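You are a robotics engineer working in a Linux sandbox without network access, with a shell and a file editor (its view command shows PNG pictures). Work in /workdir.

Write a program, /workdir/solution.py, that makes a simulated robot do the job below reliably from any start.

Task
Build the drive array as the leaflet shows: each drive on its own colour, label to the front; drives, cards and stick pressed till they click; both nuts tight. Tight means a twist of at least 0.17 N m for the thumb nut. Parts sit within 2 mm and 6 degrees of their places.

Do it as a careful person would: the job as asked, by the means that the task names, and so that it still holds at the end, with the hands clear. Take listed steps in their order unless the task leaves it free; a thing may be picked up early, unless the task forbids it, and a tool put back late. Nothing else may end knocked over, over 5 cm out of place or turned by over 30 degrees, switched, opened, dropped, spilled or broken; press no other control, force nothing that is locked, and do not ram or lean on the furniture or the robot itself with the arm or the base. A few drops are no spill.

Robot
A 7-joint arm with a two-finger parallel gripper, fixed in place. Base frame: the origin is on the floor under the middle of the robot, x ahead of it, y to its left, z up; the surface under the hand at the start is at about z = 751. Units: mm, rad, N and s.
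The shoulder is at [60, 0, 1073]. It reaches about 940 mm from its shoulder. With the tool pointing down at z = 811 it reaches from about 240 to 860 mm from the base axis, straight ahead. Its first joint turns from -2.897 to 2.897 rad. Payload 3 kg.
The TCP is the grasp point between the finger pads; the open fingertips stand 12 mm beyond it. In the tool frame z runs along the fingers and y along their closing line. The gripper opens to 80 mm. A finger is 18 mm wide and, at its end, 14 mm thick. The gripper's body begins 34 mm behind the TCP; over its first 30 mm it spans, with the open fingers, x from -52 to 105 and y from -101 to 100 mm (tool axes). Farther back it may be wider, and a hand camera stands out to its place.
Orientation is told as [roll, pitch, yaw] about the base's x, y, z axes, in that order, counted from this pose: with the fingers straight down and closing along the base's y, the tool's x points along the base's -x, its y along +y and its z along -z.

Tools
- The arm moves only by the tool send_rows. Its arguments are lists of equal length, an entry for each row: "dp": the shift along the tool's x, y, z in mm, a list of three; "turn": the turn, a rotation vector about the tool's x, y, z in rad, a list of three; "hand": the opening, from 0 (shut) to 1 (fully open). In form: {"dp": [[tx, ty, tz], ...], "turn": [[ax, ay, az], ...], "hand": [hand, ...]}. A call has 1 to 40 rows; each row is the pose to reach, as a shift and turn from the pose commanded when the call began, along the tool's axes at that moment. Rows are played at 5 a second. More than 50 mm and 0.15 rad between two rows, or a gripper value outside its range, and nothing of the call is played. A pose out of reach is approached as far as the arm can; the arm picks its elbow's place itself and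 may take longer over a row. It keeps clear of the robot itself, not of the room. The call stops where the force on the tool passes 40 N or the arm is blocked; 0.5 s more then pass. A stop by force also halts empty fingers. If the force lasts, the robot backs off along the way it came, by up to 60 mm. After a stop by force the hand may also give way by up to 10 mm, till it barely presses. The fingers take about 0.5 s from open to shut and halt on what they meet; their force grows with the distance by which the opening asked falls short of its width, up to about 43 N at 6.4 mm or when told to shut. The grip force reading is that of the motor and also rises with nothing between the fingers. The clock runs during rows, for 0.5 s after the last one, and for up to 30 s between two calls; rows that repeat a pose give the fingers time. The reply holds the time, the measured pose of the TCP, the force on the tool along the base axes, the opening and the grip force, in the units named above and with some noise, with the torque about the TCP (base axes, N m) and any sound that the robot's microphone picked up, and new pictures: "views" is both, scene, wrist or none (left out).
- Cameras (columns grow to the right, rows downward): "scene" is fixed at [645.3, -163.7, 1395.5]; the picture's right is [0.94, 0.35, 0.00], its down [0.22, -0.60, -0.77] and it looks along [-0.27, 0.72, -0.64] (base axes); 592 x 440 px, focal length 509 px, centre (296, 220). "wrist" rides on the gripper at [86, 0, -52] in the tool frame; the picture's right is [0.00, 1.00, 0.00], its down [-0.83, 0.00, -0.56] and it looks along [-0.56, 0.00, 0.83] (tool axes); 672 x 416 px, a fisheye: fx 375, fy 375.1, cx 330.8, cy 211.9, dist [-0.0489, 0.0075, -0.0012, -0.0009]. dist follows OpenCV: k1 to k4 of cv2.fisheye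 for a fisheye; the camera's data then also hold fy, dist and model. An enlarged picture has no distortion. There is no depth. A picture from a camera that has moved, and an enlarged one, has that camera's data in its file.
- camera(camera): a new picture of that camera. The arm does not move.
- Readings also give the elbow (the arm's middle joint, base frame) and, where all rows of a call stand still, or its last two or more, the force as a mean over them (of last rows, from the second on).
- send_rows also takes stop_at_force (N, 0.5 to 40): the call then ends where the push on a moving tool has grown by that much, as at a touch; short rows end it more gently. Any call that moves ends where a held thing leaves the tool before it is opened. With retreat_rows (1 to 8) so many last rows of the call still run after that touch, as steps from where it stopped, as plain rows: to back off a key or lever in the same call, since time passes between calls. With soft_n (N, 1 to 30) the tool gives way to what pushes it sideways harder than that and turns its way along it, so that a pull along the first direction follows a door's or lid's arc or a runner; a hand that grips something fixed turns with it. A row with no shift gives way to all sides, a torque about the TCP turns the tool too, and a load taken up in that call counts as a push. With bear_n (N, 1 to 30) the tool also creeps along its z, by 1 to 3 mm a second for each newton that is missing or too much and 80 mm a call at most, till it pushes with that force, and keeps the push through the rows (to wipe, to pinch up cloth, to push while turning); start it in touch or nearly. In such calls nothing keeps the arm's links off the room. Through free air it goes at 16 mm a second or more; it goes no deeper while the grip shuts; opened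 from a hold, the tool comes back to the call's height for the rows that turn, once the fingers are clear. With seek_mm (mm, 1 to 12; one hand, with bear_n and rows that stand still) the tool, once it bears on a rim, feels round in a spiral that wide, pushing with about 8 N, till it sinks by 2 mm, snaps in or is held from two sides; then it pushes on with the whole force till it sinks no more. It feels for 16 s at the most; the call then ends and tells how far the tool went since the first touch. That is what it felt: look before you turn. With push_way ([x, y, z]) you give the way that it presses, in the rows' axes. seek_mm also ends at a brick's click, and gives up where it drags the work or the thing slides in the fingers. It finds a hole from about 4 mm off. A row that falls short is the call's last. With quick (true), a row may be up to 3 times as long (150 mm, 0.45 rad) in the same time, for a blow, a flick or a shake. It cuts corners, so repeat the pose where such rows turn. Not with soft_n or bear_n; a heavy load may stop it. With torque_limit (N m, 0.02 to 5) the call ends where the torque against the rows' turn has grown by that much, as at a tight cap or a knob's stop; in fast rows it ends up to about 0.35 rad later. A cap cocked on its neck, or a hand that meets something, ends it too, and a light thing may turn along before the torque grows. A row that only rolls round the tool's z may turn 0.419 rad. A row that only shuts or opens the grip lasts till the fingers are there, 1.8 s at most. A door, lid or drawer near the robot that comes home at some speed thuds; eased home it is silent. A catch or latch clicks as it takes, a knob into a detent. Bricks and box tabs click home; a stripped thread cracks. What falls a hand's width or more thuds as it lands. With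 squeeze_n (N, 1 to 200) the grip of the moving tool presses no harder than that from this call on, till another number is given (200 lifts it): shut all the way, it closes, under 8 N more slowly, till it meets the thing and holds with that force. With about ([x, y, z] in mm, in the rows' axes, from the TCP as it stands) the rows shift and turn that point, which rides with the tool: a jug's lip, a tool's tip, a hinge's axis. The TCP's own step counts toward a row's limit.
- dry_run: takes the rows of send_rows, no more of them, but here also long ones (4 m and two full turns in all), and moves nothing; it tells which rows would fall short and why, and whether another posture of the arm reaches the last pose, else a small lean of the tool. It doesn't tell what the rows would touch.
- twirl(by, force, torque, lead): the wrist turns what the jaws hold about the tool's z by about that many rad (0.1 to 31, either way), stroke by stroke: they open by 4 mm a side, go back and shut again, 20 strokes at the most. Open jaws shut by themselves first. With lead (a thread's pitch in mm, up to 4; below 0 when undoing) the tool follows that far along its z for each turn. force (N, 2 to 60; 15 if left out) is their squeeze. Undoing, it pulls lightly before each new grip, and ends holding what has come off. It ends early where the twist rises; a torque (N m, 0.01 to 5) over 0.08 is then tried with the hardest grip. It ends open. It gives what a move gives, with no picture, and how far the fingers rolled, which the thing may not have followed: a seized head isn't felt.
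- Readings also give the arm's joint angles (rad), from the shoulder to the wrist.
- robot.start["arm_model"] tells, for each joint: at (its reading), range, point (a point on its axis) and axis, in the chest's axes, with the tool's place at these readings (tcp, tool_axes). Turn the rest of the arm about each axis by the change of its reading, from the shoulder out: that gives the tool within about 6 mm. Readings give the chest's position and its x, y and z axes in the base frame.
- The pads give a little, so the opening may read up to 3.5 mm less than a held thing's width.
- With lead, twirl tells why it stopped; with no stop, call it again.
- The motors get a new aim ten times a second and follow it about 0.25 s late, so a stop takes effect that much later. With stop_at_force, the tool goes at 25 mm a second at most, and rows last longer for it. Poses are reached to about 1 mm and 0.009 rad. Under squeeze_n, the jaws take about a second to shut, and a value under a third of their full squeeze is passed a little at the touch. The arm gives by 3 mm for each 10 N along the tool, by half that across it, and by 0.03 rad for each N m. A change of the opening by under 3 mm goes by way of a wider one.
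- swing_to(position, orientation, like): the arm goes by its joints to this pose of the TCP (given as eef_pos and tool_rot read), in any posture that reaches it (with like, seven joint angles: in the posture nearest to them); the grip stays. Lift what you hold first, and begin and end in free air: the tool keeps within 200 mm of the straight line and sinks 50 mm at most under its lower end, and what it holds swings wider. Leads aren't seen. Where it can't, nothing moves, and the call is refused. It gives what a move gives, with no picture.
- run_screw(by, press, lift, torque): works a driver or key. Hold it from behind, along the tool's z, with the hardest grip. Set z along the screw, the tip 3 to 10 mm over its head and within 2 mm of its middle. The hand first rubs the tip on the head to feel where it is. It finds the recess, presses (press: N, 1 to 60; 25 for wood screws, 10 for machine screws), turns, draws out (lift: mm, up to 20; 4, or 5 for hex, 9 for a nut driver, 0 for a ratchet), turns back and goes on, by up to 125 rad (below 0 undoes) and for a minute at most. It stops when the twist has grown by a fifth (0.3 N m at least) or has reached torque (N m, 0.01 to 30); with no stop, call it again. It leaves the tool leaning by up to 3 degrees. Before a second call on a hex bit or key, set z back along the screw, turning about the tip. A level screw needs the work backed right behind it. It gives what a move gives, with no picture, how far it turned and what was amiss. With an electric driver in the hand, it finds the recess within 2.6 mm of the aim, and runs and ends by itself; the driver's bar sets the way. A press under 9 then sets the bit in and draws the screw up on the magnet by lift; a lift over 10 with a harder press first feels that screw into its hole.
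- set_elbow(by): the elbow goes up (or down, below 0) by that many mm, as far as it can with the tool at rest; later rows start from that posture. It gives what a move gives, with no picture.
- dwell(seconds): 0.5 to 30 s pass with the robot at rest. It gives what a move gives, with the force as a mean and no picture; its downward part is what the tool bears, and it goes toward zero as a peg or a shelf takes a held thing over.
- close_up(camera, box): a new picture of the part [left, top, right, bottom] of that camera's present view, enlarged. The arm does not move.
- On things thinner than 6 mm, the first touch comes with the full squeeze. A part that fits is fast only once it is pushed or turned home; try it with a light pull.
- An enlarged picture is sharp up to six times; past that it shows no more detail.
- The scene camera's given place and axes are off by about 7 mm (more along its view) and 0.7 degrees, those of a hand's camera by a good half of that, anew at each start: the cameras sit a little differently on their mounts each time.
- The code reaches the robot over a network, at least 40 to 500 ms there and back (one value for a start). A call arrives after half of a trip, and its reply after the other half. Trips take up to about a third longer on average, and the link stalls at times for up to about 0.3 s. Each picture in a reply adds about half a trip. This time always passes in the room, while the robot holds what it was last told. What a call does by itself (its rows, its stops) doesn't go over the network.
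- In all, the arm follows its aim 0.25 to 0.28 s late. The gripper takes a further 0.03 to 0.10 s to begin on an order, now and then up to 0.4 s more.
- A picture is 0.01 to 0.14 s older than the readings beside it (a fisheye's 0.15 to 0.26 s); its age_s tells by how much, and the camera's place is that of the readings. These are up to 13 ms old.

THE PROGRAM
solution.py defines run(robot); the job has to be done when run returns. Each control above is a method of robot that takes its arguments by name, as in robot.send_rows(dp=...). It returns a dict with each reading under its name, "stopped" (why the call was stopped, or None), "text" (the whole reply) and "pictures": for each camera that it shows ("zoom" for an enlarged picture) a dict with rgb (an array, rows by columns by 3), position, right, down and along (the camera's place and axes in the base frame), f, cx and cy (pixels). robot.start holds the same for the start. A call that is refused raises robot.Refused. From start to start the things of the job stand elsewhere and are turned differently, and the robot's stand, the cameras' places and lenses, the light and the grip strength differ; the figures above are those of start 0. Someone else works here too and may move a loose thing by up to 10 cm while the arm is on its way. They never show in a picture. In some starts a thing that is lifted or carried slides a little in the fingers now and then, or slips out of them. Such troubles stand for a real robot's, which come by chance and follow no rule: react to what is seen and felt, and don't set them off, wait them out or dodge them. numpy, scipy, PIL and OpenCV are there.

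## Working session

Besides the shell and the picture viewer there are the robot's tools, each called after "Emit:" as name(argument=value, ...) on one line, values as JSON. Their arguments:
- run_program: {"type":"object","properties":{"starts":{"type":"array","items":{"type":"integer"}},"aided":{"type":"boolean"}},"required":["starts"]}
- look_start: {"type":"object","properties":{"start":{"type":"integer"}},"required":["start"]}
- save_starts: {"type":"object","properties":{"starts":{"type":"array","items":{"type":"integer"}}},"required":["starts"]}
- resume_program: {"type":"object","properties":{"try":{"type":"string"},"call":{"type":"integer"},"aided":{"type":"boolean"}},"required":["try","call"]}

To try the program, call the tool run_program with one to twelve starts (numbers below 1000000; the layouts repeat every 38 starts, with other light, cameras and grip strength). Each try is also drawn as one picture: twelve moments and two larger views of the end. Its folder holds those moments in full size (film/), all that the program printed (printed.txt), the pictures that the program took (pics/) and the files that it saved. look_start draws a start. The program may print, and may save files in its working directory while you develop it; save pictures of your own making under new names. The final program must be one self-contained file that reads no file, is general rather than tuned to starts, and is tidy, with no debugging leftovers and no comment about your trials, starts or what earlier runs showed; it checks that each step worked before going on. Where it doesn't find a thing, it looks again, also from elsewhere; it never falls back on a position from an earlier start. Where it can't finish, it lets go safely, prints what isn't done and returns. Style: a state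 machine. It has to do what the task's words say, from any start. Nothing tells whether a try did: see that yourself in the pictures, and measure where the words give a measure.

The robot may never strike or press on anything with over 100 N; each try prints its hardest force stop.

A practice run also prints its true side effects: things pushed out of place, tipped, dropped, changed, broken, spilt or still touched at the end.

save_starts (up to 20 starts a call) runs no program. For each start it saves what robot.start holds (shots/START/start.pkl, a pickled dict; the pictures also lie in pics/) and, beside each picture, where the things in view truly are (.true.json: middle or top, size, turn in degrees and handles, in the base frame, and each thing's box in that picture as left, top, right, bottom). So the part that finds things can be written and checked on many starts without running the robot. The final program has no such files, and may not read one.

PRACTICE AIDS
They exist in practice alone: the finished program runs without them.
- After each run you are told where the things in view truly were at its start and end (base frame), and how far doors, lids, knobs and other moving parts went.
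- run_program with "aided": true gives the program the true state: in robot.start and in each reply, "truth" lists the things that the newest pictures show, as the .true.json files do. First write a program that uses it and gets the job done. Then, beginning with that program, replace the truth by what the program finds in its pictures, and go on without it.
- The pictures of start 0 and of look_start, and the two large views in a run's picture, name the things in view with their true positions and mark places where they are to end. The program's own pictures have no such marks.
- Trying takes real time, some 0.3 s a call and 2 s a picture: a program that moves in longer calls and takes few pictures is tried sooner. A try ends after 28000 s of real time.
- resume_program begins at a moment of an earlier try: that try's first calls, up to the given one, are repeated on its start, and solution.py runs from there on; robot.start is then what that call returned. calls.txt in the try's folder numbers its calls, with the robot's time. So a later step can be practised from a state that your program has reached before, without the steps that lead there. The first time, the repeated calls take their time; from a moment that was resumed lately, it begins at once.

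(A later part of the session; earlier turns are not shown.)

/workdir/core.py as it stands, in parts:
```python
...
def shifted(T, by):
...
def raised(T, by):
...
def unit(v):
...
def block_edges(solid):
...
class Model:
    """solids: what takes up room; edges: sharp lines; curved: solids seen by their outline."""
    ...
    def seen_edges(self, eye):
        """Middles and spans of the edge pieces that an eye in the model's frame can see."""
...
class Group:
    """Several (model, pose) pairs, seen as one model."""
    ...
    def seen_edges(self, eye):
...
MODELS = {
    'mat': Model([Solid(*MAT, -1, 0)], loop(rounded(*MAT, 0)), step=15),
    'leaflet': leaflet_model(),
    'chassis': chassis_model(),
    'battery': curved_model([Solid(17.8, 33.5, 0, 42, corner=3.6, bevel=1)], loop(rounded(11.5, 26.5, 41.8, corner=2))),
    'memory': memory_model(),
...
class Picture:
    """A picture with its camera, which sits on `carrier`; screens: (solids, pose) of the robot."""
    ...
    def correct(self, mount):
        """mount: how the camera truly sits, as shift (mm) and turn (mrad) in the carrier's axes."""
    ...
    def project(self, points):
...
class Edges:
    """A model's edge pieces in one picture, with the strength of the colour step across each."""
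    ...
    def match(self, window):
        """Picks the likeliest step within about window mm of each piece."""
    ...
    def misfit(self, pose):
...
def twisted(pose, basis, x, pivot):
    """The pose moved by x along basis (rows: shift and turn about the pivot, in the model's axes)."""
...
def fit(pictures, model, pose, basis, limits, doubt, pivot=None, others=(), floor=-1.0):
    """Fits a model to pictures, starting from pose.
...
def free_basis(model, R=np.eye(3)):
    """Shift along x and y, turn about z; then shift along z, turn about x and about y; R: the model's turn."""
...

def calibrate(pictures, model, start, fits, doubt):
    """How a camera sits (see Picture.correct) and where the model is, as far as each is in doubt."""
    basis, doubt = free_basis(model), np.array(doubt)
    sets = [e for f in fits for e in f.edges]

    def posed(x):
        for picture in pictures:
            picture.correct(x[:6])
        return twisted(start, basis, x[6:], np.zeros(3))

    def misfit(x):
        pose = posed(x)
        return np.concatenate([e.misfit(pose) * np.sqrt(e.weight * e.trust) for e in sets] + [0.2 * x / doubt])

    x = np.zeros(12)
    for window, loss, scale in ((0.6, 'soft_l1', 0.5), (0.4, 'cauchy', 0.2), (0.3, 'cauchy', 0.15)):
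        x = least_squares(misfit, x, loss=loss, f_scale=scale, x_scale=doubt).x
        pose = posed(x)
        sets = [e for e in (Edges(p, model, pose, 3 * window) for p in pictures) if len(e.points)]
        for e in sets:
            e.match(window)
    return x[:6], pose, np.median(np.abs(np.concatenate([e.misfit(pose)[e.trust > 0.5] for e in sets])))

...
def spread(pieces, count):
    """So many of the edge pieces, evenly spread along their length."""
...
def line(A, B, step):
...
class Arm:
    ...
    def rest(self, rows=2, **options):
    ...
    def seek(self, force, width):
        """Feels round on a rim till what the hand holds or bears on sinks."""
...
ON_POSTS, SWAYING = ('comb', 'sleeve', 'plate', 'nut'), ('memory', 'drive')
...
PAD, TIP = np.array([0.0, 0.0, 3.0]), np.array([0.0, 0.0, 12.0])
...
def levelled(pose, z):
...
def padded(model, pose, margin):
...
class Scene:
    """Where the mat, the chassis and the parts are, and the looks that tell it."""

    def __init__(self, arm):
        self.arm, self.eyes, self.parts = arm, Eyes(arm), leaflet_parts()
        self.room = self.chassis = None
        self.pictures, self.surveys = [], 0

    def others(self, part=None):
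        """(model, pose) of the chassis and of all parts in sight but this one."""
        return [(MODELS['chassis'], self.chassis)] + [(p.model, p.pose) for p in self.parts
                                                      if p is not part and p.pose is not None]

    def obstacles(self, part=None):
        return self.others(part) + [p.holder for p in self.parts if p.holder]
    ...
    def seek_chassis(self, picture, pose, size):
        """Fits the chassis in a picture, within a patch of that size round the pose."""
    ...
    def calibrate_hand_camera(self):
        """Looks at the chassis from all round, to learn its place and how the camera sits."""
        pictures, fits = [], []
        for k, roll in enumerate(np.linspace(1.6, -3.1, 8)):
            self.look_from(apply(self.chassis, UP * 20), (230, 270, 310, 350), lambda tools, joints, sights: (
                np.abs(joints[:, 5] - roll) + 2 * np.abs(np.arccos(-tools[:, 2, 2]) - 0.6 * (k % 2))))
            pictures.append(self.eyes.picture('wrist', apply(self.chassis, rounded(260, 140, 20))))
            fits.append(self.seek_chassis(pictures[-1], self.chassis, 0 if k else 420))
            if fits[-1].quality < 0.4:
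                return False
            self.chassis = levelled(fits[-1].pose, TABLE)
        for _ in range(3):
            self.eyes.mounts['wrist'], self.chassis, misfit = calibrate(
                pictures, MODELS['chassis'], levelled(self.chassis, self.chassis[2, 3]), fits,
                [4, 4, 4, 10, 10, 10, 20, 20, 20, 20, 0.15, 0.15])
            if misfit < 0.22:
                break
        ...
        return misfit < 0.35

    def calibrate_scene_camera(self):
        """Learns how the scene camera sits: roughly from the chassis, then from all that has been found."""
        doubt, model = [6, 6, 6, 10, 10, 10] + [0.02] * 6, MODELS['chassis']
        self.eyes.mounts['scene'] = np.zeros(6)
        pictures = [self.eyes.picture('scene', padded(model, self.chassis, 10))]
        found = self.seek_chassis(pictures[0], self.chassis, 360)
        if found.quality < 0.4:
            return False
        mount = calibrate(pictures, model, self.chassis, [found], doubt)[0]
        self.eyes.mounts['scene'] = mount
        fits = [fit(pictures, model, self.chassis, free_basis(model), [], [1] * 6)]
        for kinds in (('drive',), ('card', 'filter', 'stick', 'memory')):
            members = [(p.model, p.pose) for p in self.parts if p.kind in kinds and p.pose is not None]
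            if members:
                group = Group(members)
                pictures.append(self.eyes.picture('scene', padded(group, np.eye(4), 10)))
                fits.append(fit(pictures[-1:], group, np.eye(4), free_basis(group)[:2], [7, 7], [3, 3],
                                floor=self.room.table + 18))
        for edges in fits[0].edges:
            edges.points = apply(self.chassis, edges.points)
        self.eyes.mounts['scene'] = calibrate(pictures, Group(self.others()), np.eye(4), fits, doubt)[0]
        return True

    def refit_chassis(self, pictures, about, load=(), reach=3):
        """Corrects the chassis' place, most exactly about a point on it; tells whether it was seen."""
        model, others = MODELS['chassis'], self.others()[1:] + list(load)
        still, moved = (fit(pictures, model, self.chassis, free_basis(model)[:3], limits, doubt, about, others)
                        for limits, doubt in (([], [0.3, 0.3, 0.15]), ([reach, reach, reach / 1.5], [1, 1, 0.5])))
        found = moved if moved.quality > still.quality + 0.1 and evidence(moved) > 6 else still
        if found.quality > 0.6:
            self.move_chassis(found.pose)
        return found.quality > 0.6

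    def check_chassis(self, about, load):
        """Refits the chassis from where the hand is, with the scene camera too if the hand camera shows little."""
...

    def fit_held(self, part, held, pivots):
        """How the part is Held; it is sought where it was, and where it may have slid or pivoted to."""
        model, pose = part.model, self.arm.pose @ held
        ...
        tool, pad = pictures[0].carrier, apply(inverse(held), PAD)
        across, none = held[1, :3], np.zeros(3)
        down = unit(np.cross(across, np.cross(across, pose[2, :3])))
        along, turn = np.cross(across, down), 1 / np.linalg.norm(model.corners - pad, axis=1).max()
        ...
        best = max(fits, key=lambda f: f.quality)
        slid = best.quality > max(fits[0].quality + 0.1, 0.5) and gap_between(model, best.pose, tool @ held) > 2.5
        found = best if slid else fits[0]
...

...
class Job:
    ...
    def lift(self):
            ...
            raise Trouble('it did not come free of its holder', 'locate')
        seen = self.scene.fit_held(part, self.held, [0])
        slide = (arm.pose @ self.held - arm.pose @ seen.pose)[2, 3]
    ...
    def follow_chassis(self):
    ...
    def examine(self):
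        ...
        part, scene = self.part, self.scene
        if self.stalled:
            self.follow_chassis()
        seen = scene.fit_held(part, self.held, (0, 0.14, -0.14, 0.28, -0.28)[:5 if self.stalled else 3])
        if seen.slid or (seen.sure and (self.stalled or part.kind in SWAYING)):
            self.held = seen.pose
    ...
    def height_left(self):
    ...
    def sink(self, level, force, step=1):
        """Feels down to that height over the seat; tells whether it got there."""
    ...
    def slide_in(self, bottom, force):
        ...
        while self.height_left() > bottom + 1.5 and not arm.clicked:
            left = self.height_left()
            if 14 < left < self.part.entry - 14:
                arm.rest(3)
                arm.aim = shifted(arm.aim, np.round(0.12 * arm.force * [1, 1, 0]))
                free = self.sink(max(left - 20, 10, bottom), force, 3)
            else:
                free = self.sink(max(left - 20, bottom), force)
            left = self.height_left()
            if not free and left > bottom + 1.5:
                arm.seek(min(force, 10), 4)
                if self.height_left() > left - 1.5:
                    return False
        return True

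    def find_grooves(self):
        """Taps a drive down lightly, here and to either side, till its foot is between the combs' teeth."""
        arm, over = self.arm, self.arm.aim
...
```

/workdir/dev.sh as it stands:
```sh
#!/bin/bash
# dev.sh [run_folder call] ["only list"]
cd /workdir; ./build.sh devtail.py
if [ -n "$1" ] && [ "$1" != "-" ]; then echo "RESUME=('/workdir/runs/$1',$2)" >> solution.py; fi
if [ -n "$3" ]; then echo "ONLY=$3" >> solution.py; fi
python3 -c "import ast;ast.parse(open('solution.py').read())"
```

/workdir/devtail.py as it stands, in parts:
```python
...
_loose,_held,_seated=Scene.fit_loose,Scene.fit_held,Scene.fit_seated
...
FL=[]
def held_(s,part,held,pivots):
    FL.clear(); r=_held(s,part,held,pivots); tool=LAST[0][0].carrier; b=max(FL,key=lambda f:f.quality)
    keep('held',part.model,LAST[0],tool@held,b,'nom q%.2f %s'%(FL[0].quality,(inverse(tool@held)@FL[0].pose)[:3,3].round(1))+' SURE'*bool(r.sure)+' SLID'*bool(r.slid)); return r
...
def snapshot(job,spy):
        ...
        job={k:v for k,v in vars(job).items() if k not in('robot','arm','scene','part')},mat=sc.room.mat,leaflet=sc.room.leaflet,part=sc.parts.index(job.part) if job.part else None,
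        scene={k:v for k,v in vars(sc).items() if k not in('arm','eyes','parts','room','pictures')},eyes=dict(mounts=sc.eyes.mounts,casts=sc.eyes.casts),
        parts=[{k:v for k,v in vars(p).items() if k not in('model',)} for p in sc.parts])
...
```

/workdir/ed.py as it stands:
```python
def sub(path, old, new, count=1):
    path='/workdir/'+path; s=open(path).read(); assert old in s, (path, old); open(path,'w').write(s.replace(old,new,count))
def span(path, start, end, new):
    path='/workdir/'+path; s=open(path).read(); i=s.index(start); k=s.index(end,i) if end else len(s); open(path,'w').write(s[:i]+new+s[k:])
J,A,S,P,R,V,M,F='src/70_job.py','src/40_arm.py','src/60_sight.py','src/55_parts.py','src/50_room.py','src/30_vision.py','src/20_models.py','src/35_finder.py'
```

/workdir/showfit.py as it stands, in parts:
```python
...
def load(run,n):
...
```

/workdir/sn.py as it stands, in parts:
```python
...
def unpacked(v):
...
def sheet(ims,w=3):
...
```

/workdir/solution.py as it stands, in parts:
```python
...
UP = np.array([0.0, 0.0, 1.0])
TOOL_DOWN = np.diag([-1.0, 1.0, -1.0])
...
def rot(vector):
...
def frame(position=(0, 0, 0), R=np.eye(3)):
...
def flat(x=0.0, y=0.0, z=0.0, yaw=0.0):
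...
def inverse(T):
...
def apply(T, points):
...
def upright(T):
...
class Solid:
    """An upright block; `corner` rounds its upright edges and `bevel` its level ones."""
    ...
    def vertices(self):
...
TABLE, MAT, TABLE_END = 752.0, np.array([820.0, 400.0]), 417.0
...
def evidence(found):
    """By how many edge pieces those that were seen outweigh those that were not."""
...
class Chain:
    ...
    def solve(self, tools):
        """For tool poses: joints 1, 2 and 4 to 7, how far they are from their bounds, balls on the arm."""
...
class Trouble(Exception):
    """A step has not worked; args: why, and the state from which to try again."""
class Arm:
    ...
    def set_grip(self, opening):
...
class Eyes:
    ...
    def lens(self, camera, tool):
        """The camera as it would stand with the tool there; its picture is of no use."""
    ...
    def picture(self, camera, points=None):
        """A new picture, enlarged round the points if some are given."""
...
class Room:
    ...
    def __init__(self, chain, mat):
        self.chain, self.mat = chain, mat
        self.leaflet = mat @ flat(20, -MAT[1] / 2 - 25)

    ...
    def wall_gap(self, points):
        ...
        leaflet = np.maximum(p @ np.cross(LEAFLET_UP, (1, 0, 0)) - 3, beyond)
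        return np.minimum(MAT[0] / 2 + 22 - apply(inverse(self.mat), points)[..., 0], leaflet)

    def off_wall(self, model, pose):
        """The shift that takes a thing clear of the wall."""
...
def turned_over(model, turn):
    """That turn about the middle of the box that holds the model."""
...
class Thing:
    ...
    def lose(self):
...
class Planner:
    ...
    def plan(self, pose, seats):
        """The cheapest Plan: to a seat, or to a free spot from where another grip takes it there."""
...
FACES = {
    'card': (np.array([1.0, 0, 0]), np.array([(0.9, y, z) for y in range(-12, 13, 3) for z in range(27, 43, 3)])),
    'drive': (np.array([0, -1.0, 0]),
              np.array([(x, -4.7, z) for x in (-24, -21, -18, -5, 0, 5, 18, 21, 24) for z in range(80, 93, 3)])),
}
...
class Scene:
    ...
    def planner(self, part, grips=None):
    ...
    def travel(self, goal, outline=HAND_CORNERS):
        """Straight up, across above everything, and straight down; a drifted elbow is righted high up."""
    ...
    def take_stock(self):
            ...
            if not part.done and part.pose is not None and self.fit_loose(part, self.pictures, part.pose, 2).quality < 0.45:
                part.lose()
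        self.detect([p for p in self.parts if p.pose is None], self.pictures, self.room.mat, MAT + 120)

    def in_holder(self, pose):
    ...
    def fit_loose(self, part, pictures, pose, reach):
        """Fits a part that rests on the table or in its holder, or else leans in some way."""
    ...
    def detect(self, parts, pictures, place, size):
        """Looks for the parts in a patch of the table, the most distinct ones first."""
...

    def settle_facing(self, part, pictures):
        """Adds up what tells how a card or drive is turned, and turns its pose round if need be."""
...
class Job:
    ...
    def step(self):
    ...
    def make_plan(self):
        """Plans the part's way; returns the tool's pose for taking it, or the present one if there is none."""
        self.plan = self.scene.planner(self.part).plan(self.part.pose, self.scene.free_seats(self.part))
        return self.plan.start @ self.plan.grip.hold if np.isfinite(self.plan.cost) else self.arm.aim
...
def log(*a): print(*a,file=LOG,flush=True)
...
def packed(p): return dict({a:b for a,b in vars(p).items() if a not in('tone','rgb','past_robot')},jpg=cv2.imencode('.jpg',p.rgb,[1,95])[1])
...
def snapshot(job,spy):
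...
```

View /workdir/tmp/v.png

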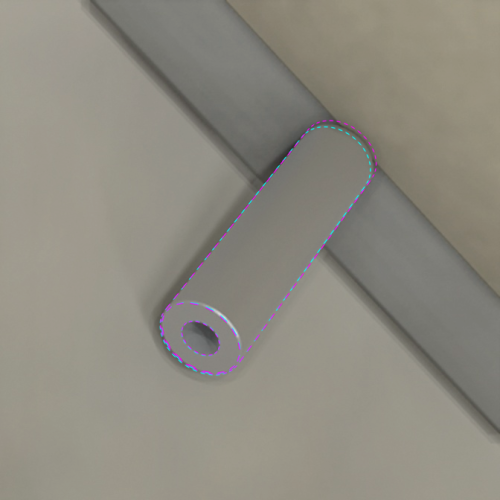

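```bash
cd /workdir && cat > tmp/e3.py <<'E'
from ed import *
sub(R,"self.leaflet = mat @ flat(20, -MAT[1] / 2 - 25)","self.leaflet, self.wall = mat @ flat(20, -MAT[1] / 2 - 25), MAT[0] / 2 + 22")
sub(R,"np.minimum(MAT[0] / 2 + 22 - apply","np.minimum(self.wall - apply")
sub(R,'''    def off_wall(self''','''    def allow_for(self, model, pose):
        """The wall cannot be nearer than a thing that leans on it."""
        reach = apply(inverse(self.mat) @ pose, model.corners)[:, 0].max()
        self.wall = np.clip(reach - 1, self.wall, MAT[0] / 2 + 25)

    def off_wall(self''')
sub(J,'''        self.plan = self.scene.planner(self.part).plan(''','''        self.scene.room.allow_for(self.part.model, self.part.pose)
        self.plan = self.scene.planner(self.part).plan(''')
span(S,'        part.lose()\n        self.detect([part]','    def settle_facing','''        before = part.pose
        part.lose()
        self.detect([part], pictures, flat(*middle[:2], self.room.table), (200, 200))
        fits = [self.fit_loose(part, pictures, pose @ turned_over(part.model, turn), 2)
                for pose in (before, part.pose) if pose is not None
                for turn in np.pi * np.eye(1 if part.kind in FACES or self.in_holder(pose) else 4, 3, -1)]
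        best = max(fits, key=lambda f: evidence(f) + 4 * upright(f.pose))
        if best.quality < 0.45:
            part.lose()
            raise Trouble('it is not where it was', 'search')
        part.pose, part.strayed, part.facing = best.pose, False, 0.0
        self.settle_facing(part, pictures)

''')
E
python3 tmp/e3.py; ./dev.sh; cat >> solution.py <<'E'
def HOOK(job):
    while job.state!='choose': job.step()
    sc,arm=job.scene,job.arm; out=[]
    log('mount',sc.eyes.mounts['scene'])
    arm.set_grip(30)
    for z,dx,turn in ((200,-170,0.7),(300,0,-0.7),(200,170,0.7),(260,0,0.0)):
        spot=apply(sc.room.mat,apply(inverse(sc.room.mat),sc.chassis[:3,3])*[1,0,0]+[dx,0,z])
        eye=sc.eyes.lens('scene',arm.pose).eye; a=np.arctan2(*(eye-spot)[1::-1])
        T=max((frame(spot,rot(UP*(a+turn+k*np.pi))@TOOL_DOWN) for k in (0,1)),key=lambda T:arm.chain.solve(T).slack)
        sc.travel(T); sc.eyes.picture('wrist',apply(T,[[0,0,0],[0,0,10]]))
        p=sc.eyes.picture('scene',apply(arm.pose,Solid(40,80,-20,20).vertices())); out.append((packed(p),arm.pose,arm.opening))
    pickle.dump(out,open('fingers.pkl','wb')); snapshot(job,job.arm.robot)
    return True
E
```

```text
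(no output)
```

Emit:
run_program(starts=[24,13,2])

```text
start 24: the program ran to its end; ended at 132 s after 71 calls; force stops 0; side effects: none; picture: runs/031_start24/film.png
truly, at the start (base frame, mm): array chassis middle [436.0, 502.0, 826.0], turned 62.0 degrees; guide comb middle [204.0, 838.0, 782.0], turned -137.0 degrees; long sleeve middle [306.0, 592.0, 780.0], turned -26.0 degrees; guide comb middle [85.0, 752.0, 782.0], turned 41.0 degrees; long sleeve middle [406.0, 673.0, 780.0], turned 152.0 degrees; top plate middle [173.0, 552.0, 762.0], turned -27.0 degrees; black fan middle [571.0, 237.0, 782.0], turned 32.0 degrees; white dust filter middle [680.0, 337.0, 788.0], turned -49.0 degrees; purple cache battery middle [350.0, 297.0, 773.0], turned 159.0 degrees; red array drive middle [269.0, 711.0, 813.0], turned -52.0 degrees; yellow array drive middle [222.0, 674.0, 813.0], turned -52.0 degrees; green array drive middle [293.0, 730.0, 813.0], turned -52.0 degrees; blue array drive middle [246.0, 693.0, 813.0], turned -52.0 degrees; thumb nut middle [16.0, 617.0, 762.0], turned 41.0 degrees; thumb nut middle [441.0, 223.0, 762.0], turned 116.0 degrees; red controller card middle [601.0, 389.0, 790.0], turned -49.0 degrees
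truly, at the end (base frame, mm): array chassis middle [436.0, 502.0, 826.0], turned 62.0 degrees; guide comb middle [204.0, 838.0, 782.0], turned -137.0 degrees; long sleeve middle [306.0, 592.0, 780.0], turned -26.0 degrees; guide comb middle [85.0, 752.0, 782.0], turned 41.0 degrees; long sleeve middle [406.0, 673.0, 780.0], turned 152.0 degrees; top plate middle [173.0, 552.0, 762.0], turned -27.0 degrees; black fan middle [571.0, 237.0, 782.0], turned 32.0 degrees; white dust filter middle [680.0, 337.0, 788.0], turned -49.0 degrees; purple cache battery middle [350.0, 297.0, 773.0], turned 159.0 degrees; red array drive middle [269.0, 711.0, 813.0], turned -52.0 degrees; yellow array drive middle [222.0, 674.0, 813.0], turned -52.0 degrees; green array drive middle [293.0, 730.0, 813.0], turned -52.0 degrees; blue array drive middle [246.0, 693.0, 813.0], turned -52.0 degrees; thumb nut middle [16.0, 617.0, 762.0], turned 41.0 degrees; thumb nut middle [441.0, 223.0, 762.0], turned 116.0 degrees; red controller card middle [601.0, 389.0, 790.0], turned -49.0 degrees

start 13: the program ran to its end; ended at 135 s after 92 calls; force stops 0; side effects: none; picture: runs/031_start13/film.png
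truly, at the start (base frame, mm): array chassis middle [303.0, 395.0, 826.0], turned -116.0 degrees; guide comb middle [127.0, 514.0, 782.0], turned -31.0 degrees; long sleeve middle [172.0, 827.0, 780.0], turned 145.0 degrees; guide comb middle [80.0, 715.0, 782.0], turned 7.0 degrees; long sleeve middle [184.0, 759.0, 780.0], turned 32.0 degrees; top plate middle [3.0, 566.0, 762.0], turned -63.0 degrees; black fan middle [374.0, 163.0, 782.0], turned -153.0 degrees; white dust filter middle [568.0, 311.0, 788.0], turned -47.0 degrees; purple cache battery middle [458.0, 197.0, 773.0], turned 16.0 degrees; red array drive middle [237.0, 632.0, 813.0], turned -16.0 degrees; yellow array drive middle [220.0, 574.0, 813.0], turned -16.0 degrees; green array drive middle [245.0, 660.0, 813.0], turned -16.0 degrees; blue array drive middle [228.0, 603.0, 813.0], turned -16.0 degrees; thumb nut middle [154.0, 304.0, 762.0], turned -38.0 degrees; thumb nut middle [211.0, 246.0, 762.0], turned 65.0 degrees; red controller card middle [488.0, 361.0, 790.0], turned -47.0 degrees
truly, at the end (base frame, mm): array chassis middle [303.0, 395.0, 826.0], turned -116.0 degrees; guide comb middle [127.0, 514.0, 782.0], turned -31.0 degrees; long sleeve middle [172.0, 827.0, 780.0], turned 145.0 degrees; guide comb middle [80.0, 715.0, 782.0], turned 7.0 degrees; long sleeve middle [184.0, 759.0, 780.0], turned 32.0 degrees; top plate middle [3.0, 566.0, 762.0], turned -63.0 degrees; black fan middle [374.0, 163.0, 782.0], turned -153.0 degrees; white dust filter middle [568.0, 311.0, 788.0], turned -47.0 degrees; purple cache battery middle [458.0, 197.0, 773.0], turned 16.0 degrees; red array drive middle [237.0, 632.0, 813.0], turned -16.0 degrees; yellow array drive middle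 [220.0, 574.0, 813.0], turned -16.0 degrees; green array drive middle [245.0, 660.0, 813.0], turned -16.0 degrees; blue array drive middle [228.0, 603.0, 813.0], turned -16.0 degrees; thumb nut middle [154.0, 304.0, 762.0], turned -38.0 degrees; thumb nut middle [211.0, 246.0, 762.0], turned 65.0 degrees; red controller card middle [488.0, 361.0, 790.0], turned -47.0 degrees

start 2: the program ran to its end; ended at 123 s after 71 calls; force stops 0; side effects: none; picture: runs/031_start2/film.png
truly, at the start (base frame, mm): array chassis middle [672.0, 93.0, 826.0], turned -91.0 degrees; guide comb middle [681.0, 488.0, 782.0], turned 154.0 degrees; long sleeve middle [752.0, 435.0, 780.0], turned 122.0 degrees; guide comb middle [500.0, 371.0, 782.0], turned -50.0 degrees; long sleeve middle [681.0, 585.0, 779.0], turned -128.0 degrees; top plate middle [481.0, 242.0, 762.0], turned 110.0 degrees; black fan middle [537.0, -29.0, 782.0], turned 45.0 degrees; white dust filter middle [696.0, -168.0, 788.0], turned -84.0 degrees; purple cache battery middle [524.0, 84.0, 773.0], turned -148.0 degrees; red array drive middle [663.0, 320.0, 813.0], turned -71.0 degrees; yellow array drive middle [606.0, 300.0, 813.0], turned -71.0 degrees; green array drive middle [691.0, 330.0, 813.0], turned -71.0 degrees; blue array drive middle [635.0, 310.0, 813.0], turned -71.0 degrees; thumb nut middle [465.0, -3.0, 762.0], turned 45.0 degrees; thumb nut middle [781.0, 113.0, 762.0], turned -11.0 degrees; red controller card middle [661.0, -81.0, 790.0], turned -84.0 degrees
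truly, at the end (base frame, mm): array chassis middle [672.0, 93.0, 826.0], turned -91.0 degrees; guide comb middle [681.0, 488.0, 782.0], turned 154.0 degrees; long sleeve middle [752.0, 435.0, 780.0], turned 122.0 degrees; guide comb middle [500.0, 371.0, 782.0], turned -50.0 degrees; long sleeve middle [681.0, 585.0, 779.0], turned -128.0 degrees; top plate middle [481.0, 242.0, 762.0], turned 110.0 degrees; black fan middle [537.0, -29.0, 782.0], turned 45.0 degrees; white dust filter middle [696.0, -168.0, 788.0], turned -84.0 degrees; purple cache battery middle [524.0, 84.0, 773.0], turned -148.0 degrees; red array drive middle [663.0, 320.0, 813.0], turned -71.0 degrees; yellow array drive middle [606.0, 300.0, 813.0], turned -71.0 degrees; green array drive middle [691.0, 330.0, 813.0], turned -71.0 degrees; blue array drive middle [635.0, 310.0, 813.0], turned -71.0 degrees; thumb nut middle [465.0, -3.0, 762.0], turned 45.0 degrees; thumb nut middle [781.0, 113.0, 762.0], turned -11.0 degrees; red controller card middle [661.0, -81.0, 790.0], turned -84.0 degrees
```

```bash
cd /workdir; cat showfit.py | head -20; cat > t31.py <<'E'
from sn import *
def fingertips(opening):
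    tips=[Solid(18,14,-6,12,0,s*(opening/2+7)) for s in (1,-1)]
    return Model(tips,[e for t in tips for e in block_edges(t) if max(e[0][2],e[1][2])>0],step=3)
ims=[]
for s in (24,13,2):
    for v,T,o in pickle.load(open('runs/031_start%d/fingers.pkl'%s,'rb')):
        p=unpacked(v); m=fingertips(o); pts,sp=m.seen_edges(apply(inverse(T),p.eye)); im=p.rgb.copy()
        c=p.project(T[:3,3]).astype(int); k=2
        im=cv2.resize(im,None,fx=k,fy=k,interpolation=cv2.INTER_CUBIC)
        for a,b in zip(p.project(apply(T,pts-sp/4)),p.project(apply(T,pts+sp/4))): cv2.line(im,tuple(np.int32((a+.5)*k)),tuple(np.int32((b+.5)*k)),(255,0,255),1)
        M=np.float32([[1,0,200-c[0]*k],[0,1,160-c[1]*k]]); ims.append(cv2.warpAffine(im,M,(400,320)))
sheet(ims,4)
E
python3 t31.py
```

```text
import sys,pickle
from core import *
from PIL import Image
def load(run,n):
    name,pics,p0,p1=pickle.load(open('runs/%s/fit%03d.pkl'%(run,n),'rb'))[:4]
    out=[]
    for v in pics:
        p=Picture.__new__(Picture); vars(p).update(v); p.rgb=cv2.imdecode(v['jpg'],1); out.append(p)
    return name,out,p0,p1
def overlay(p,model,poses,size=448):
    im=np.uint8(255*(p.rgb/255.)**0.7).copy()
    for pose,col in zip(poses,[(0,255,255),(255,0,255),(255,255,0)]):
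        pts,sp=model.seen_edges(apply(inverse(pose),p.eye))
        ok=p.unhidden(apply(pose,pts))
        for a,b in zip(p.project(apply(pose,pts-sp*.25))[ok],p.project(apply(pose,pts+sp*.25))[ok]):
            if np.abs(a).max()<5000 and np.abs(b).max()<5000: cv2.line(im,tuple(np.int32(a*16)),tuple(np.int32(b*16)),col,1,cv2.LINE_AA,4)
    s=size/max(im.shape[:2]); im=cv2.resize(im,None,fx=s,fy=s,interpolation=cv2.INTER_AREA)
    o=np.zeros((size,size,3),np.uint8); o[:im.shape[0],:im.shape[1]]=im; return o
if __name__=='__main__':
    ims=[]; args=sys.argv[2:]; size=448
```

View /workdir/tmp/v.png

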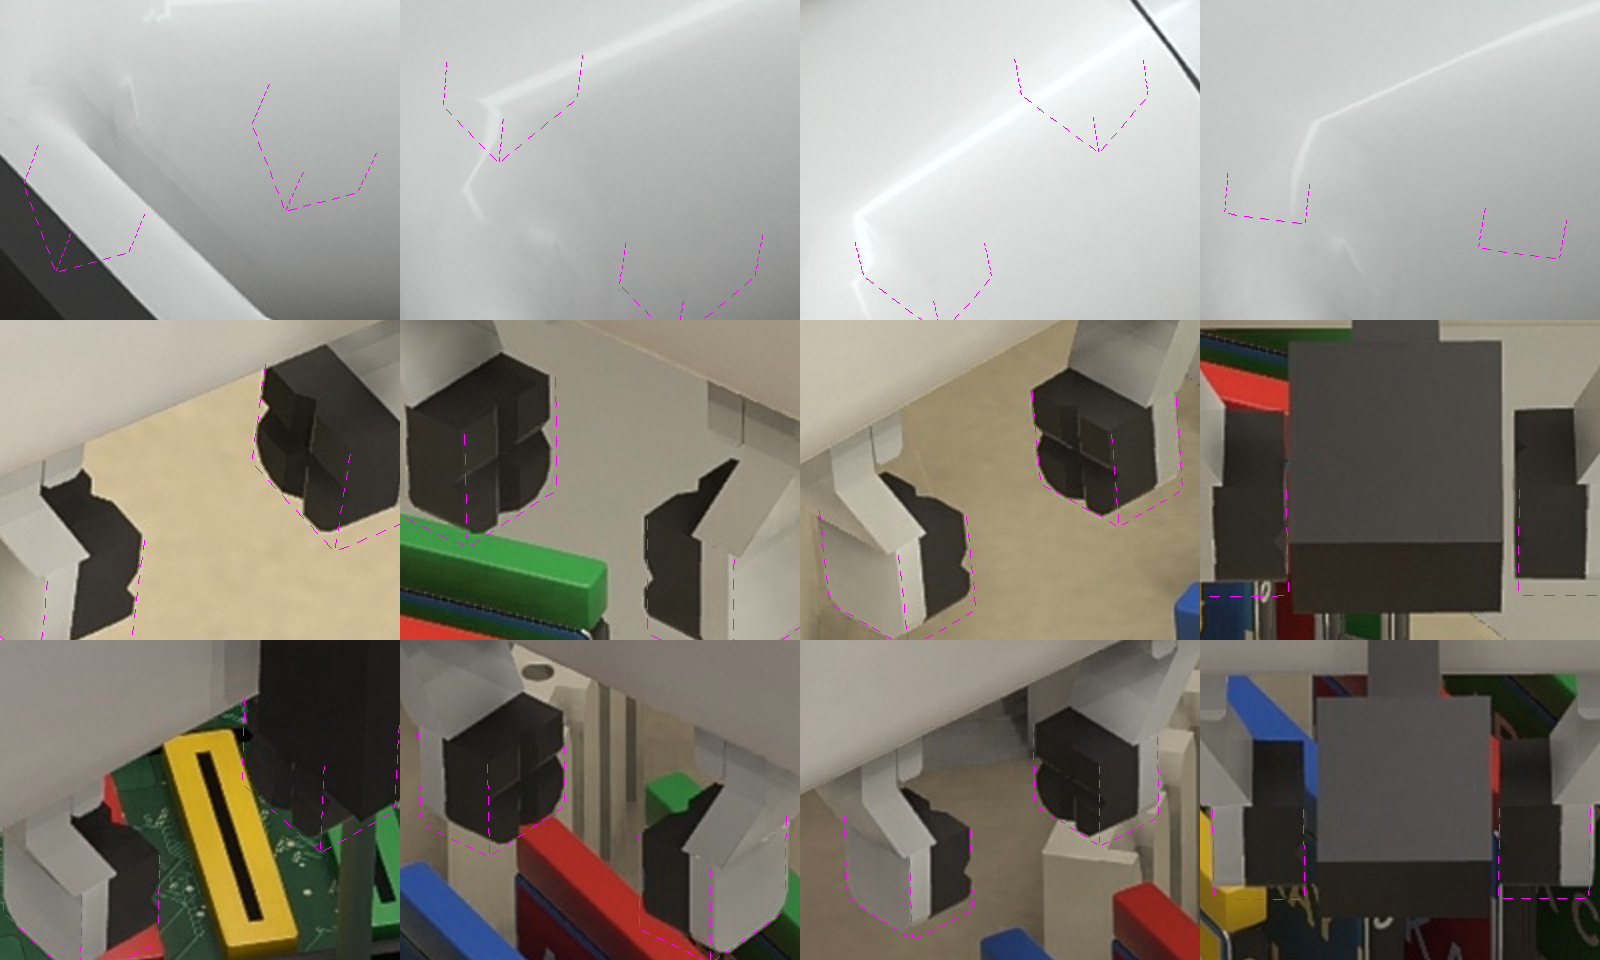

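```bash
cd /workdir && cat > tmp/e4.py <<'E'
from ed import *
span(V,'def calibrate(','    def misfit(x):','''def calibrate(sights, start, fits, doubt):
    """How a camera sits (see Picture.correct) and where the models are, as far as each is in doubt.

    sights: (picture, model) pairs, with all models at the pose `start`; fits: of those models to those pictures.
    """
    basis, doubt = free_basis(MODELS['chassis']), np.array(doubt)
    sets = [e for f in fits for e in f.edges]

    def posed(x):
        for picture, _ in sights:
            picture.correct(x[:6])
        return twisted(start, basis, x[6:], np.zeros(3))

''')
sub(V,"(Edges(p, model, pose, 3 * window) for p in pictures) if len(e.points)]\n        for e in sets:\n            e.match(window)\n    return x[:6]","(Edges(*sight, pose, 3 * window) for sight in sights) if len(e.points)]\n        for e in sets:\n            e.match(window)\n    return x[:6]")
sub(S,"pictures, MODELS['chassis'], levelled(self.chassis, self.chassis[2, 3]), fits,","[(p, MODELS['chassis']) for p in pictures], levelled(self.chassis, self.chassis[2, 3]), fits,")
span(S,'    def calibrate_scene_camera','    def refit_chassis','''    def calibrate_scene_camera(self):
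        """Learns how the scene camera sits: roughly from the chassis, then from all that has been found."""
        model = MODELS['chassis']
        self.eyes.mounts['scene'] = np.zeros(6)
        pictures = [self.eyes.picture('scene', padded(model, self.chassis, 10))]
        found = self.seek_chassis(pictures[0], self.chassis, 360)
        if found.quality < 0.4:
            return False
        self.eyes.mounts['scene'] = calibrate([(pictures[0], model)], self.chassis, [found], self.SCENE_DOUBT)[0]
        self.marks = [fit(pictures, Group([(model, self.chassis)]), np.eye(4), free_basis(model)[:2], [], [1, 1])]
        for kinds in (('drive',), ('card', 'filter', 'stick', 'memory')):
            members = [(p.model, p.pose) for p in self.parts if p.kind in kinds and p.pose is not None]
            if members:
                group = Group(members)
                pictures.append(self.eyes.picture('scene', padded(group, np.eye(4), 10)))
                self.marks.append(fit(pictures[-1:], group, np.eye(4), free_basis(group)[:2], [7, 7], [3, 3],
                                      floor=self.room.table + 18))
        self.sights = [(picture, Group(self.others())) for picture in pictures]
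        self.eyes.mounts['scene'] = calibrate(self.sights, np.eye(4), self.marks, self.SCENE_DOUBT)[0]
        return True

    def refine_scene_camera(self, part, held, pictures):
        """Learns more of the scene camera from a part aloft, if the hand camera shows that it has not slid."""
        near, far = pictures
        kept = fit([near], part.model, near.carrier @ held, free_basis(part.model), [], [0.3] * 6)
        if kept.quality > 0.8 and evidence(kept) > 4:
            group = Group([(part.model, kept.pose)])
            found = fit([far], group, np.eye(4), np.c_[far.axes[:2], np.zeros((2, 3))], [4, 4], [3, 3])
            if found.quality > 0.7 and evidence(found) > 8 and found.spread.max() < 0.3:
                self.sights.append((far, group))
                self.marks.append(found)
                self.eyes.mounts['scene'] = calibrate(self.sights, np.eye(4), self.marks, self.SCENE_DOUBT)[0]

''')
sub(S,'''    """Where the mat, the chassis and the parts are, and the looks that tell it."""
''','''    """Where the mat, the chassis and the parts are, and the looks that tell it.

    pictures: the last wide ones; sights, marks: the pictures and the fits that calibrate the scene camera.
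    """
    SCENE_DOUBT = [6, 6, 6, 10, 10, 10] + [0.02] * 6
''')
sub(S,"self.pictures, self.surveys = [], 0","self.pictures, self.sights, self.marks, self.surveys = [], [], [], 0")
span(S,'    def fit_held(','        across, none =','''    def held_pictures(self, part, held):
        corners = np.vstack([padded(part.model, raised(self.arm.pose @ held, -slide), 8) for slide in (0, 20)])
        return [self.eyes.picture(camera, corners) for camera in ('wrist', 'scene')]

    def fit_held(self, part, held, pictures, pivots):
        """How the part is Held; it is sought where it was, and where it may have slid or pivoted to."""
        model, tool, pad = part.model, pictures[0].carrier, apply(inverse(held), PAD)
''')
sub(S,"down = unit(np.cross(across, np.cross(across, pose[2, :3])))","down = unit(np.cross(across, np.cross(across, (tool @ held)[2, :3])))")
sub(S,"max(fits[0].quality + 0.1, 0.5) and gap_between","max(fits[0].quality + 0.15, 0.55) and gap_between")
sub(J,"seen = self.scene.fit_held(part, self.held, [0])","seen = self.scene.fit_held(part, self.held, self.scene.held_pictures(part, self.held), [0])")
span(J,'''        if self.stalled:
            self.follow_chassis()''',"        if seen.slid or","""        pictures, pivots = scene.held_pictures(part, self.held), [0, 0.14, -0.14]
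        if self.stalled:
            self.follow_chassis()
            pivots += [0.28, -0.28]
        elif part.kind not in SWAYING:
            scene.refine_scene_camera(part, self.held, pictures)
        seen = scene.fit_held(part, self.held, pictures, pivots)
""")
span(J,'''            left = self.height_left()
            if 14 < left''','''    def find_grooves''','''            left = self.height_left()
            push = 3 if self.part.kind == 'comb' and left > self.part.entry - 20 else force
            if 14 < left < self.part.entry - 14:
                arm.rest(3)
                arm.aim = shifted(arm.aim, np.round(0.12 * arm.force * [1, 1, 0]))
                free = self.sink(max(left - 20, 10, bottom), push, 3)
            else:
                free = self.sink(max(left - 20, bottom), push)
            left = self.height_left()
            if not free and left > bottom + 1.5:
                arm.seek(min(push, 10), 4)
                if self.height_left() > left - 1.5:
                    return False
        return True

''')
sub('devtail.py','def held_(s,part,held,pivots):\n    FL.clear(); r=_held(s,part,held,pivots)','''_refine=Scene.refine_scene_camera
def refine(s,part,held,pictures):
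    if not s.sights: return
    n=len(s.marks); _refine(s,part,held,pictures)
    if len(s.marks)>n: log('    refined by',s.marks[-1].pose[:3,3].round(1),s.eyes.mounts['scene'].round(1))
Scene.refine_scene_camera=refine
def held_(s,part,held,pictures,pivots):
    FL.clear(); r=_held(s,part,held,pictures,pivots)''')
sub('devtail.py',"if k not in('arm','eyes','parts','room','pictures')}","if k not in('arm','eyes','parts','room','pictures','sights','marks')}")
E
python3 tmp/e4.py && ./dev.sh && python3 lint.py core.py | head -3; cp -r src tmp/src_ctx8; echo "CASES={24:(['battery','comb'],None),2:(['battery','comb','sleeve'],None),13:(['fan','comb'],None)}" >> solution.py
```

```text
undefined set()
unused ['run']
unknown attrs {'mean'}
```

Emit:
run_program(starts=[24,2,13], aided=true)

```text
start 24: the program ran to its end; ended at 518 s after 224 calls; force stops 0; side effects: none; picture: runs/032_start24/film.png
truly, at the start (base frame, mm): array chassis middle [436.0, 502.0, 826.0], turned 62.0 degrees; guide comb middle [204.0, 838.0, 782.0], turned -137.0 degrees; long sleeve middle [306.0, 592.0, 780.0], turned -26.0 degrees; guide comb middle [85.0, 752.0, 782.0], turned 41.0 degrees; long sleeve middle [406.0, 673.0, 780.0], turned 152.0 degrees; top plate middle [173.0, 552.0, 762.0], turned -27.0 degrees; black fan middle [571.0, 237.0, 782.0], turned 32.0 degrees; white dust filter middle [680.0, 337.0, 788.0], turned -49.0 degrees; purple cache battery middle [350.0, 297.0, 773.0], turned 159.0 degrees; red array drive middle [269.0, 711.0, 813.0], turned -52.0 degrees; yellow array drive middle [222.0, 674.0, 813.0], turned -52.0 degrees; green array drive middle [293.0, 730.0, 813.0], turned -52.0 degrees; blue array drive middle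 [246.0, 693.0, 813.0], turned -52.0 degrees; thumb nut middle [16.0, 617.0, 762.0], turned 41.0 degrees; thumb nut middle [441.0, 223.0, 762.0], turned 116.0 degrees; red controller card middle [601.0, 389.0, 790.0], turned -49.0 degrees
truly, at the end (base frame, mm): array chassis middle [435.0, 503.0, 826.0], turned 61.0 degrees; guide comb middle [415.0, 467.0, 796.0], turned -120.0 degrees; long sleeve middle [306.0, 592.0, 780.0], turned -26.0 degrees; guide comb middle [455.0, 538.0, 798.0], turned 60.0 degrees; long sleeve middle [406.0, 673.0, 780.0], turned 152.0 degrees; top plate middle [173.0, 552.0, 762.0], turned -27.0 degrees; white dust filter middle [680.0, 337.0, 788.0], turned -49.0 degrees; purple cache battery middle [415.0, 390.0, 787.0], turned 60.0 degrees; red array drive middle [269.0, 711.0, 813.0], turned -52.0 degrees; yellow array drive middle [222.0, 674.0, 813.0], turned -52.0 degrees; green array drive middle [293.0, 730.0, 813.0], turned -52.0 degrees; blue array drive middle [246.0, 693.0, 813.0], turned -52.0 degrees; thumb nut middle [16.0, 617.0, 762.0], turned 41.0 degrees; thumb nut middle [441.0, 223.0, 762.0], turned 116.0 degrees; teal memory module middle [361.0, 420.0, 781.0], turned -120.0 degrees; card stand middle [632.0, 354.0, 761.0], turned -49.0 degrees
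done 4 real 490s

start 2: the program ran to its end; ended at 780 s after 363 calls; force stops 0; side effects: none; picture: runs/032_start2/film.png
truly, at the start (base frame, mm): array chassis middle [672.0, 93.0, 826.0], turned -91.0 degrees; guide comb middle [681.0, 488.0, 782.0], turned 154.0 degrees; long sleeve middle [752.0, 435.0, 780.0], turned 122.0 degrees; guide comb middle [500.0, 371.0, 782.0], turned -50.0 degrees; long sleeve middle [681.0, 585.0, 779.0], turned -128.0 degrees; top plate middle [481.0, 242.0, 762.0], turned 110.0 degrees; black fan middle [537.0, -29.0, 782.0], turned 45.0 degrees; white dust filter middle [696.0, -168.0, 788.0], turned -84.0 degrees; purple cache battery middle [524.0, 84.0, 773.0], turned -148.0 degrees; red array drive middle [663.0, 320.0, 813.0], turned -71.0 degrees; yellow array drive middle [606.0, 300.0, 813.0], turned -71.0 degrees; green array drive middle [691.0, 330.0, 813.0], turned -71.0 degrees; blue array drive middle [635.0, 310.0, 813.0], turned -71.0 degrees; thumb nut middle [465.0, -3.0, 762.0], turned 45.0 degrees; thumb nut middle [781.0, 113.0, 762.0], turned -11.0 degrees; red controller card middle [661.0, -81.0, 790.0], turned -84.0 degrees
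truly, at the end (base frame, mm): array chassis middle [671.0, 93.0, 826.0], turned -91.0 degrees; guide comb middle [670.0, 52.0, 796.0], turned -91.0 degrees; long sleeve middle [672.0, 135.0, 854.0], turned 168.0 degrees; guide comb middle [671.0, 134.0, 796.0], turned 89.0 degrees; long sleeve middle [671.0, 49.0, 854.0], turned -85.0 degrees; top plate middle [481.0, 242.0, 762.0], turned 110.0 degrees; black fan middle [537.0, -29.0, 782.0], turned 45.0 degrees; white dust filter middle [696.0, -168.0, 788.0], turned -84.0 degrees; purple cache battery middle [635.0, 201.0, 787.0], turned 89.0 degrees; red array drive middle [663.0, 320.0, 813.0], turned -71.0 degrees; yellow array drive middle [606.0, 300.0, 813.0], turned -71.0 degrees; green array drive middle [691.0, 330.0, 813.0], turned -71.0 degrees; blue array drive middle [635.0, 310.0, 813.0], turned -71.0 degrees; thumb nut middle [465.0, -3.0, 762.0], turned 45.0 degrees; thumb nut middle [781.0, 113.0, 762.0], turned -11.0 degrees; red controller card middle [661.0, -81.0, 790.0], turned -84.0 degrees
second sleeve: the arm was stopped on its way (stopped in row 1: the force on the tool changed by as much as was asked; the commanded pose now lies on the row's line, as far along as the tool got)
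second sleeve: the arm was stopped on its way (stopped in row 3: the force on the tool changed by as much as was asked; the commanded pose now lies on the row's line, as far along as the tool got)
done 5 real 664s

start 13: the program ran to its end; ended at 411 s after 226 calls; force stops 0; side effects: none; picture: runs/032_start13/film.png
truly, at the start (base frame, mm): array chassis middle [303.0, 395.0, 826.0], turned -116.0 degrees; guide comb middle [127.0, 514.0, 782.0], turned -31.0 degrees; long sleeve middle [172.0, 827.0, 780.0], turned 145.0 degrees; guide comb middle [80.0, 715.0, 782.0], turned 7.0 degrees; long sleeve middle [184.0, 759.0, 780.0], turned 32.0 degrees; top plate middle [3.0, 566.0, 762.0], turned -63.0 degrees; black fan middle [374.0, 163.0, 782.0], turned -153.0 degrees; white dust filter middle [568.0, 311.0, 788.0], turned -47.0 degrees; purple cache battery middle [458.0, 197.0, 773.0], turned 16.0 degrees; red array drive middle [237.0, 632.0, 813.0], turned -16.0 degrees; yellow array drive middle [220.0, 574.0, 813.0], turned -16.0 degrees; green array drive middle [245.0, 660.0, 813.0], turned -16.0 degrees; blue array drive middle [228.0, 603.0, 813.0], turned -16.0 degrees; thumb nut middle [154.0, 304.0, 762.0], turned -38.0 degrees; thumb nut middle [211.0, 246.0, 762.0], turned 65.0 degrees; red controller card middle [488.0, 361.0, 790.0], turned -47.0 degrees
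truly, at the end (base frame, mm): array chassis middle [303.0, 395.0, 826.0], turned -116.0 degrees; guide comb middle [321.0, 432.0, 796.0], turned 63.0 degrees; long sleeve middle [172.0, 827.0, 780.0], turned 145.0 degrees; guide comb middle [285.0, 358.0, 796.0], turned -117.0 degrees; top plate middle [3.0, 566.0, 762.0], turned -63.0 degrees; black fan middle [281.0, 317.0, 796.0], turned 64.0 degrees; white dust filter middle [568.0, 311.0, 788.0], turned -47.0 degrees; purple cache battery middle [458.0, 197.0, 773.0], turned 16.0 degrees; red array drive middle [237.0, 632.0, 813.0], turned -16.0 degrees; yellow array drive middle [220.0, 574.0, 813.0], turned -16.0 degrees; green array drive middle [245.0, 660.0, 813.0], turned -16.0 degrees; blue array drive middle [228.0, 603.0, 813.0], turned -16.0 degrees; thumb nut middle [154.0, 304.0, 762.0], turned -38.0 degrees; thumb nut middle [211.0, 246.0, 762.0], turned 65.0 degrees; red controller card middle [488.0, 361.0, 790.0], turned -47.0 degrees; teal memory module middle [538.0, 344.0, 773.0], turned -47.0 degrees
done 3 real 440s
```

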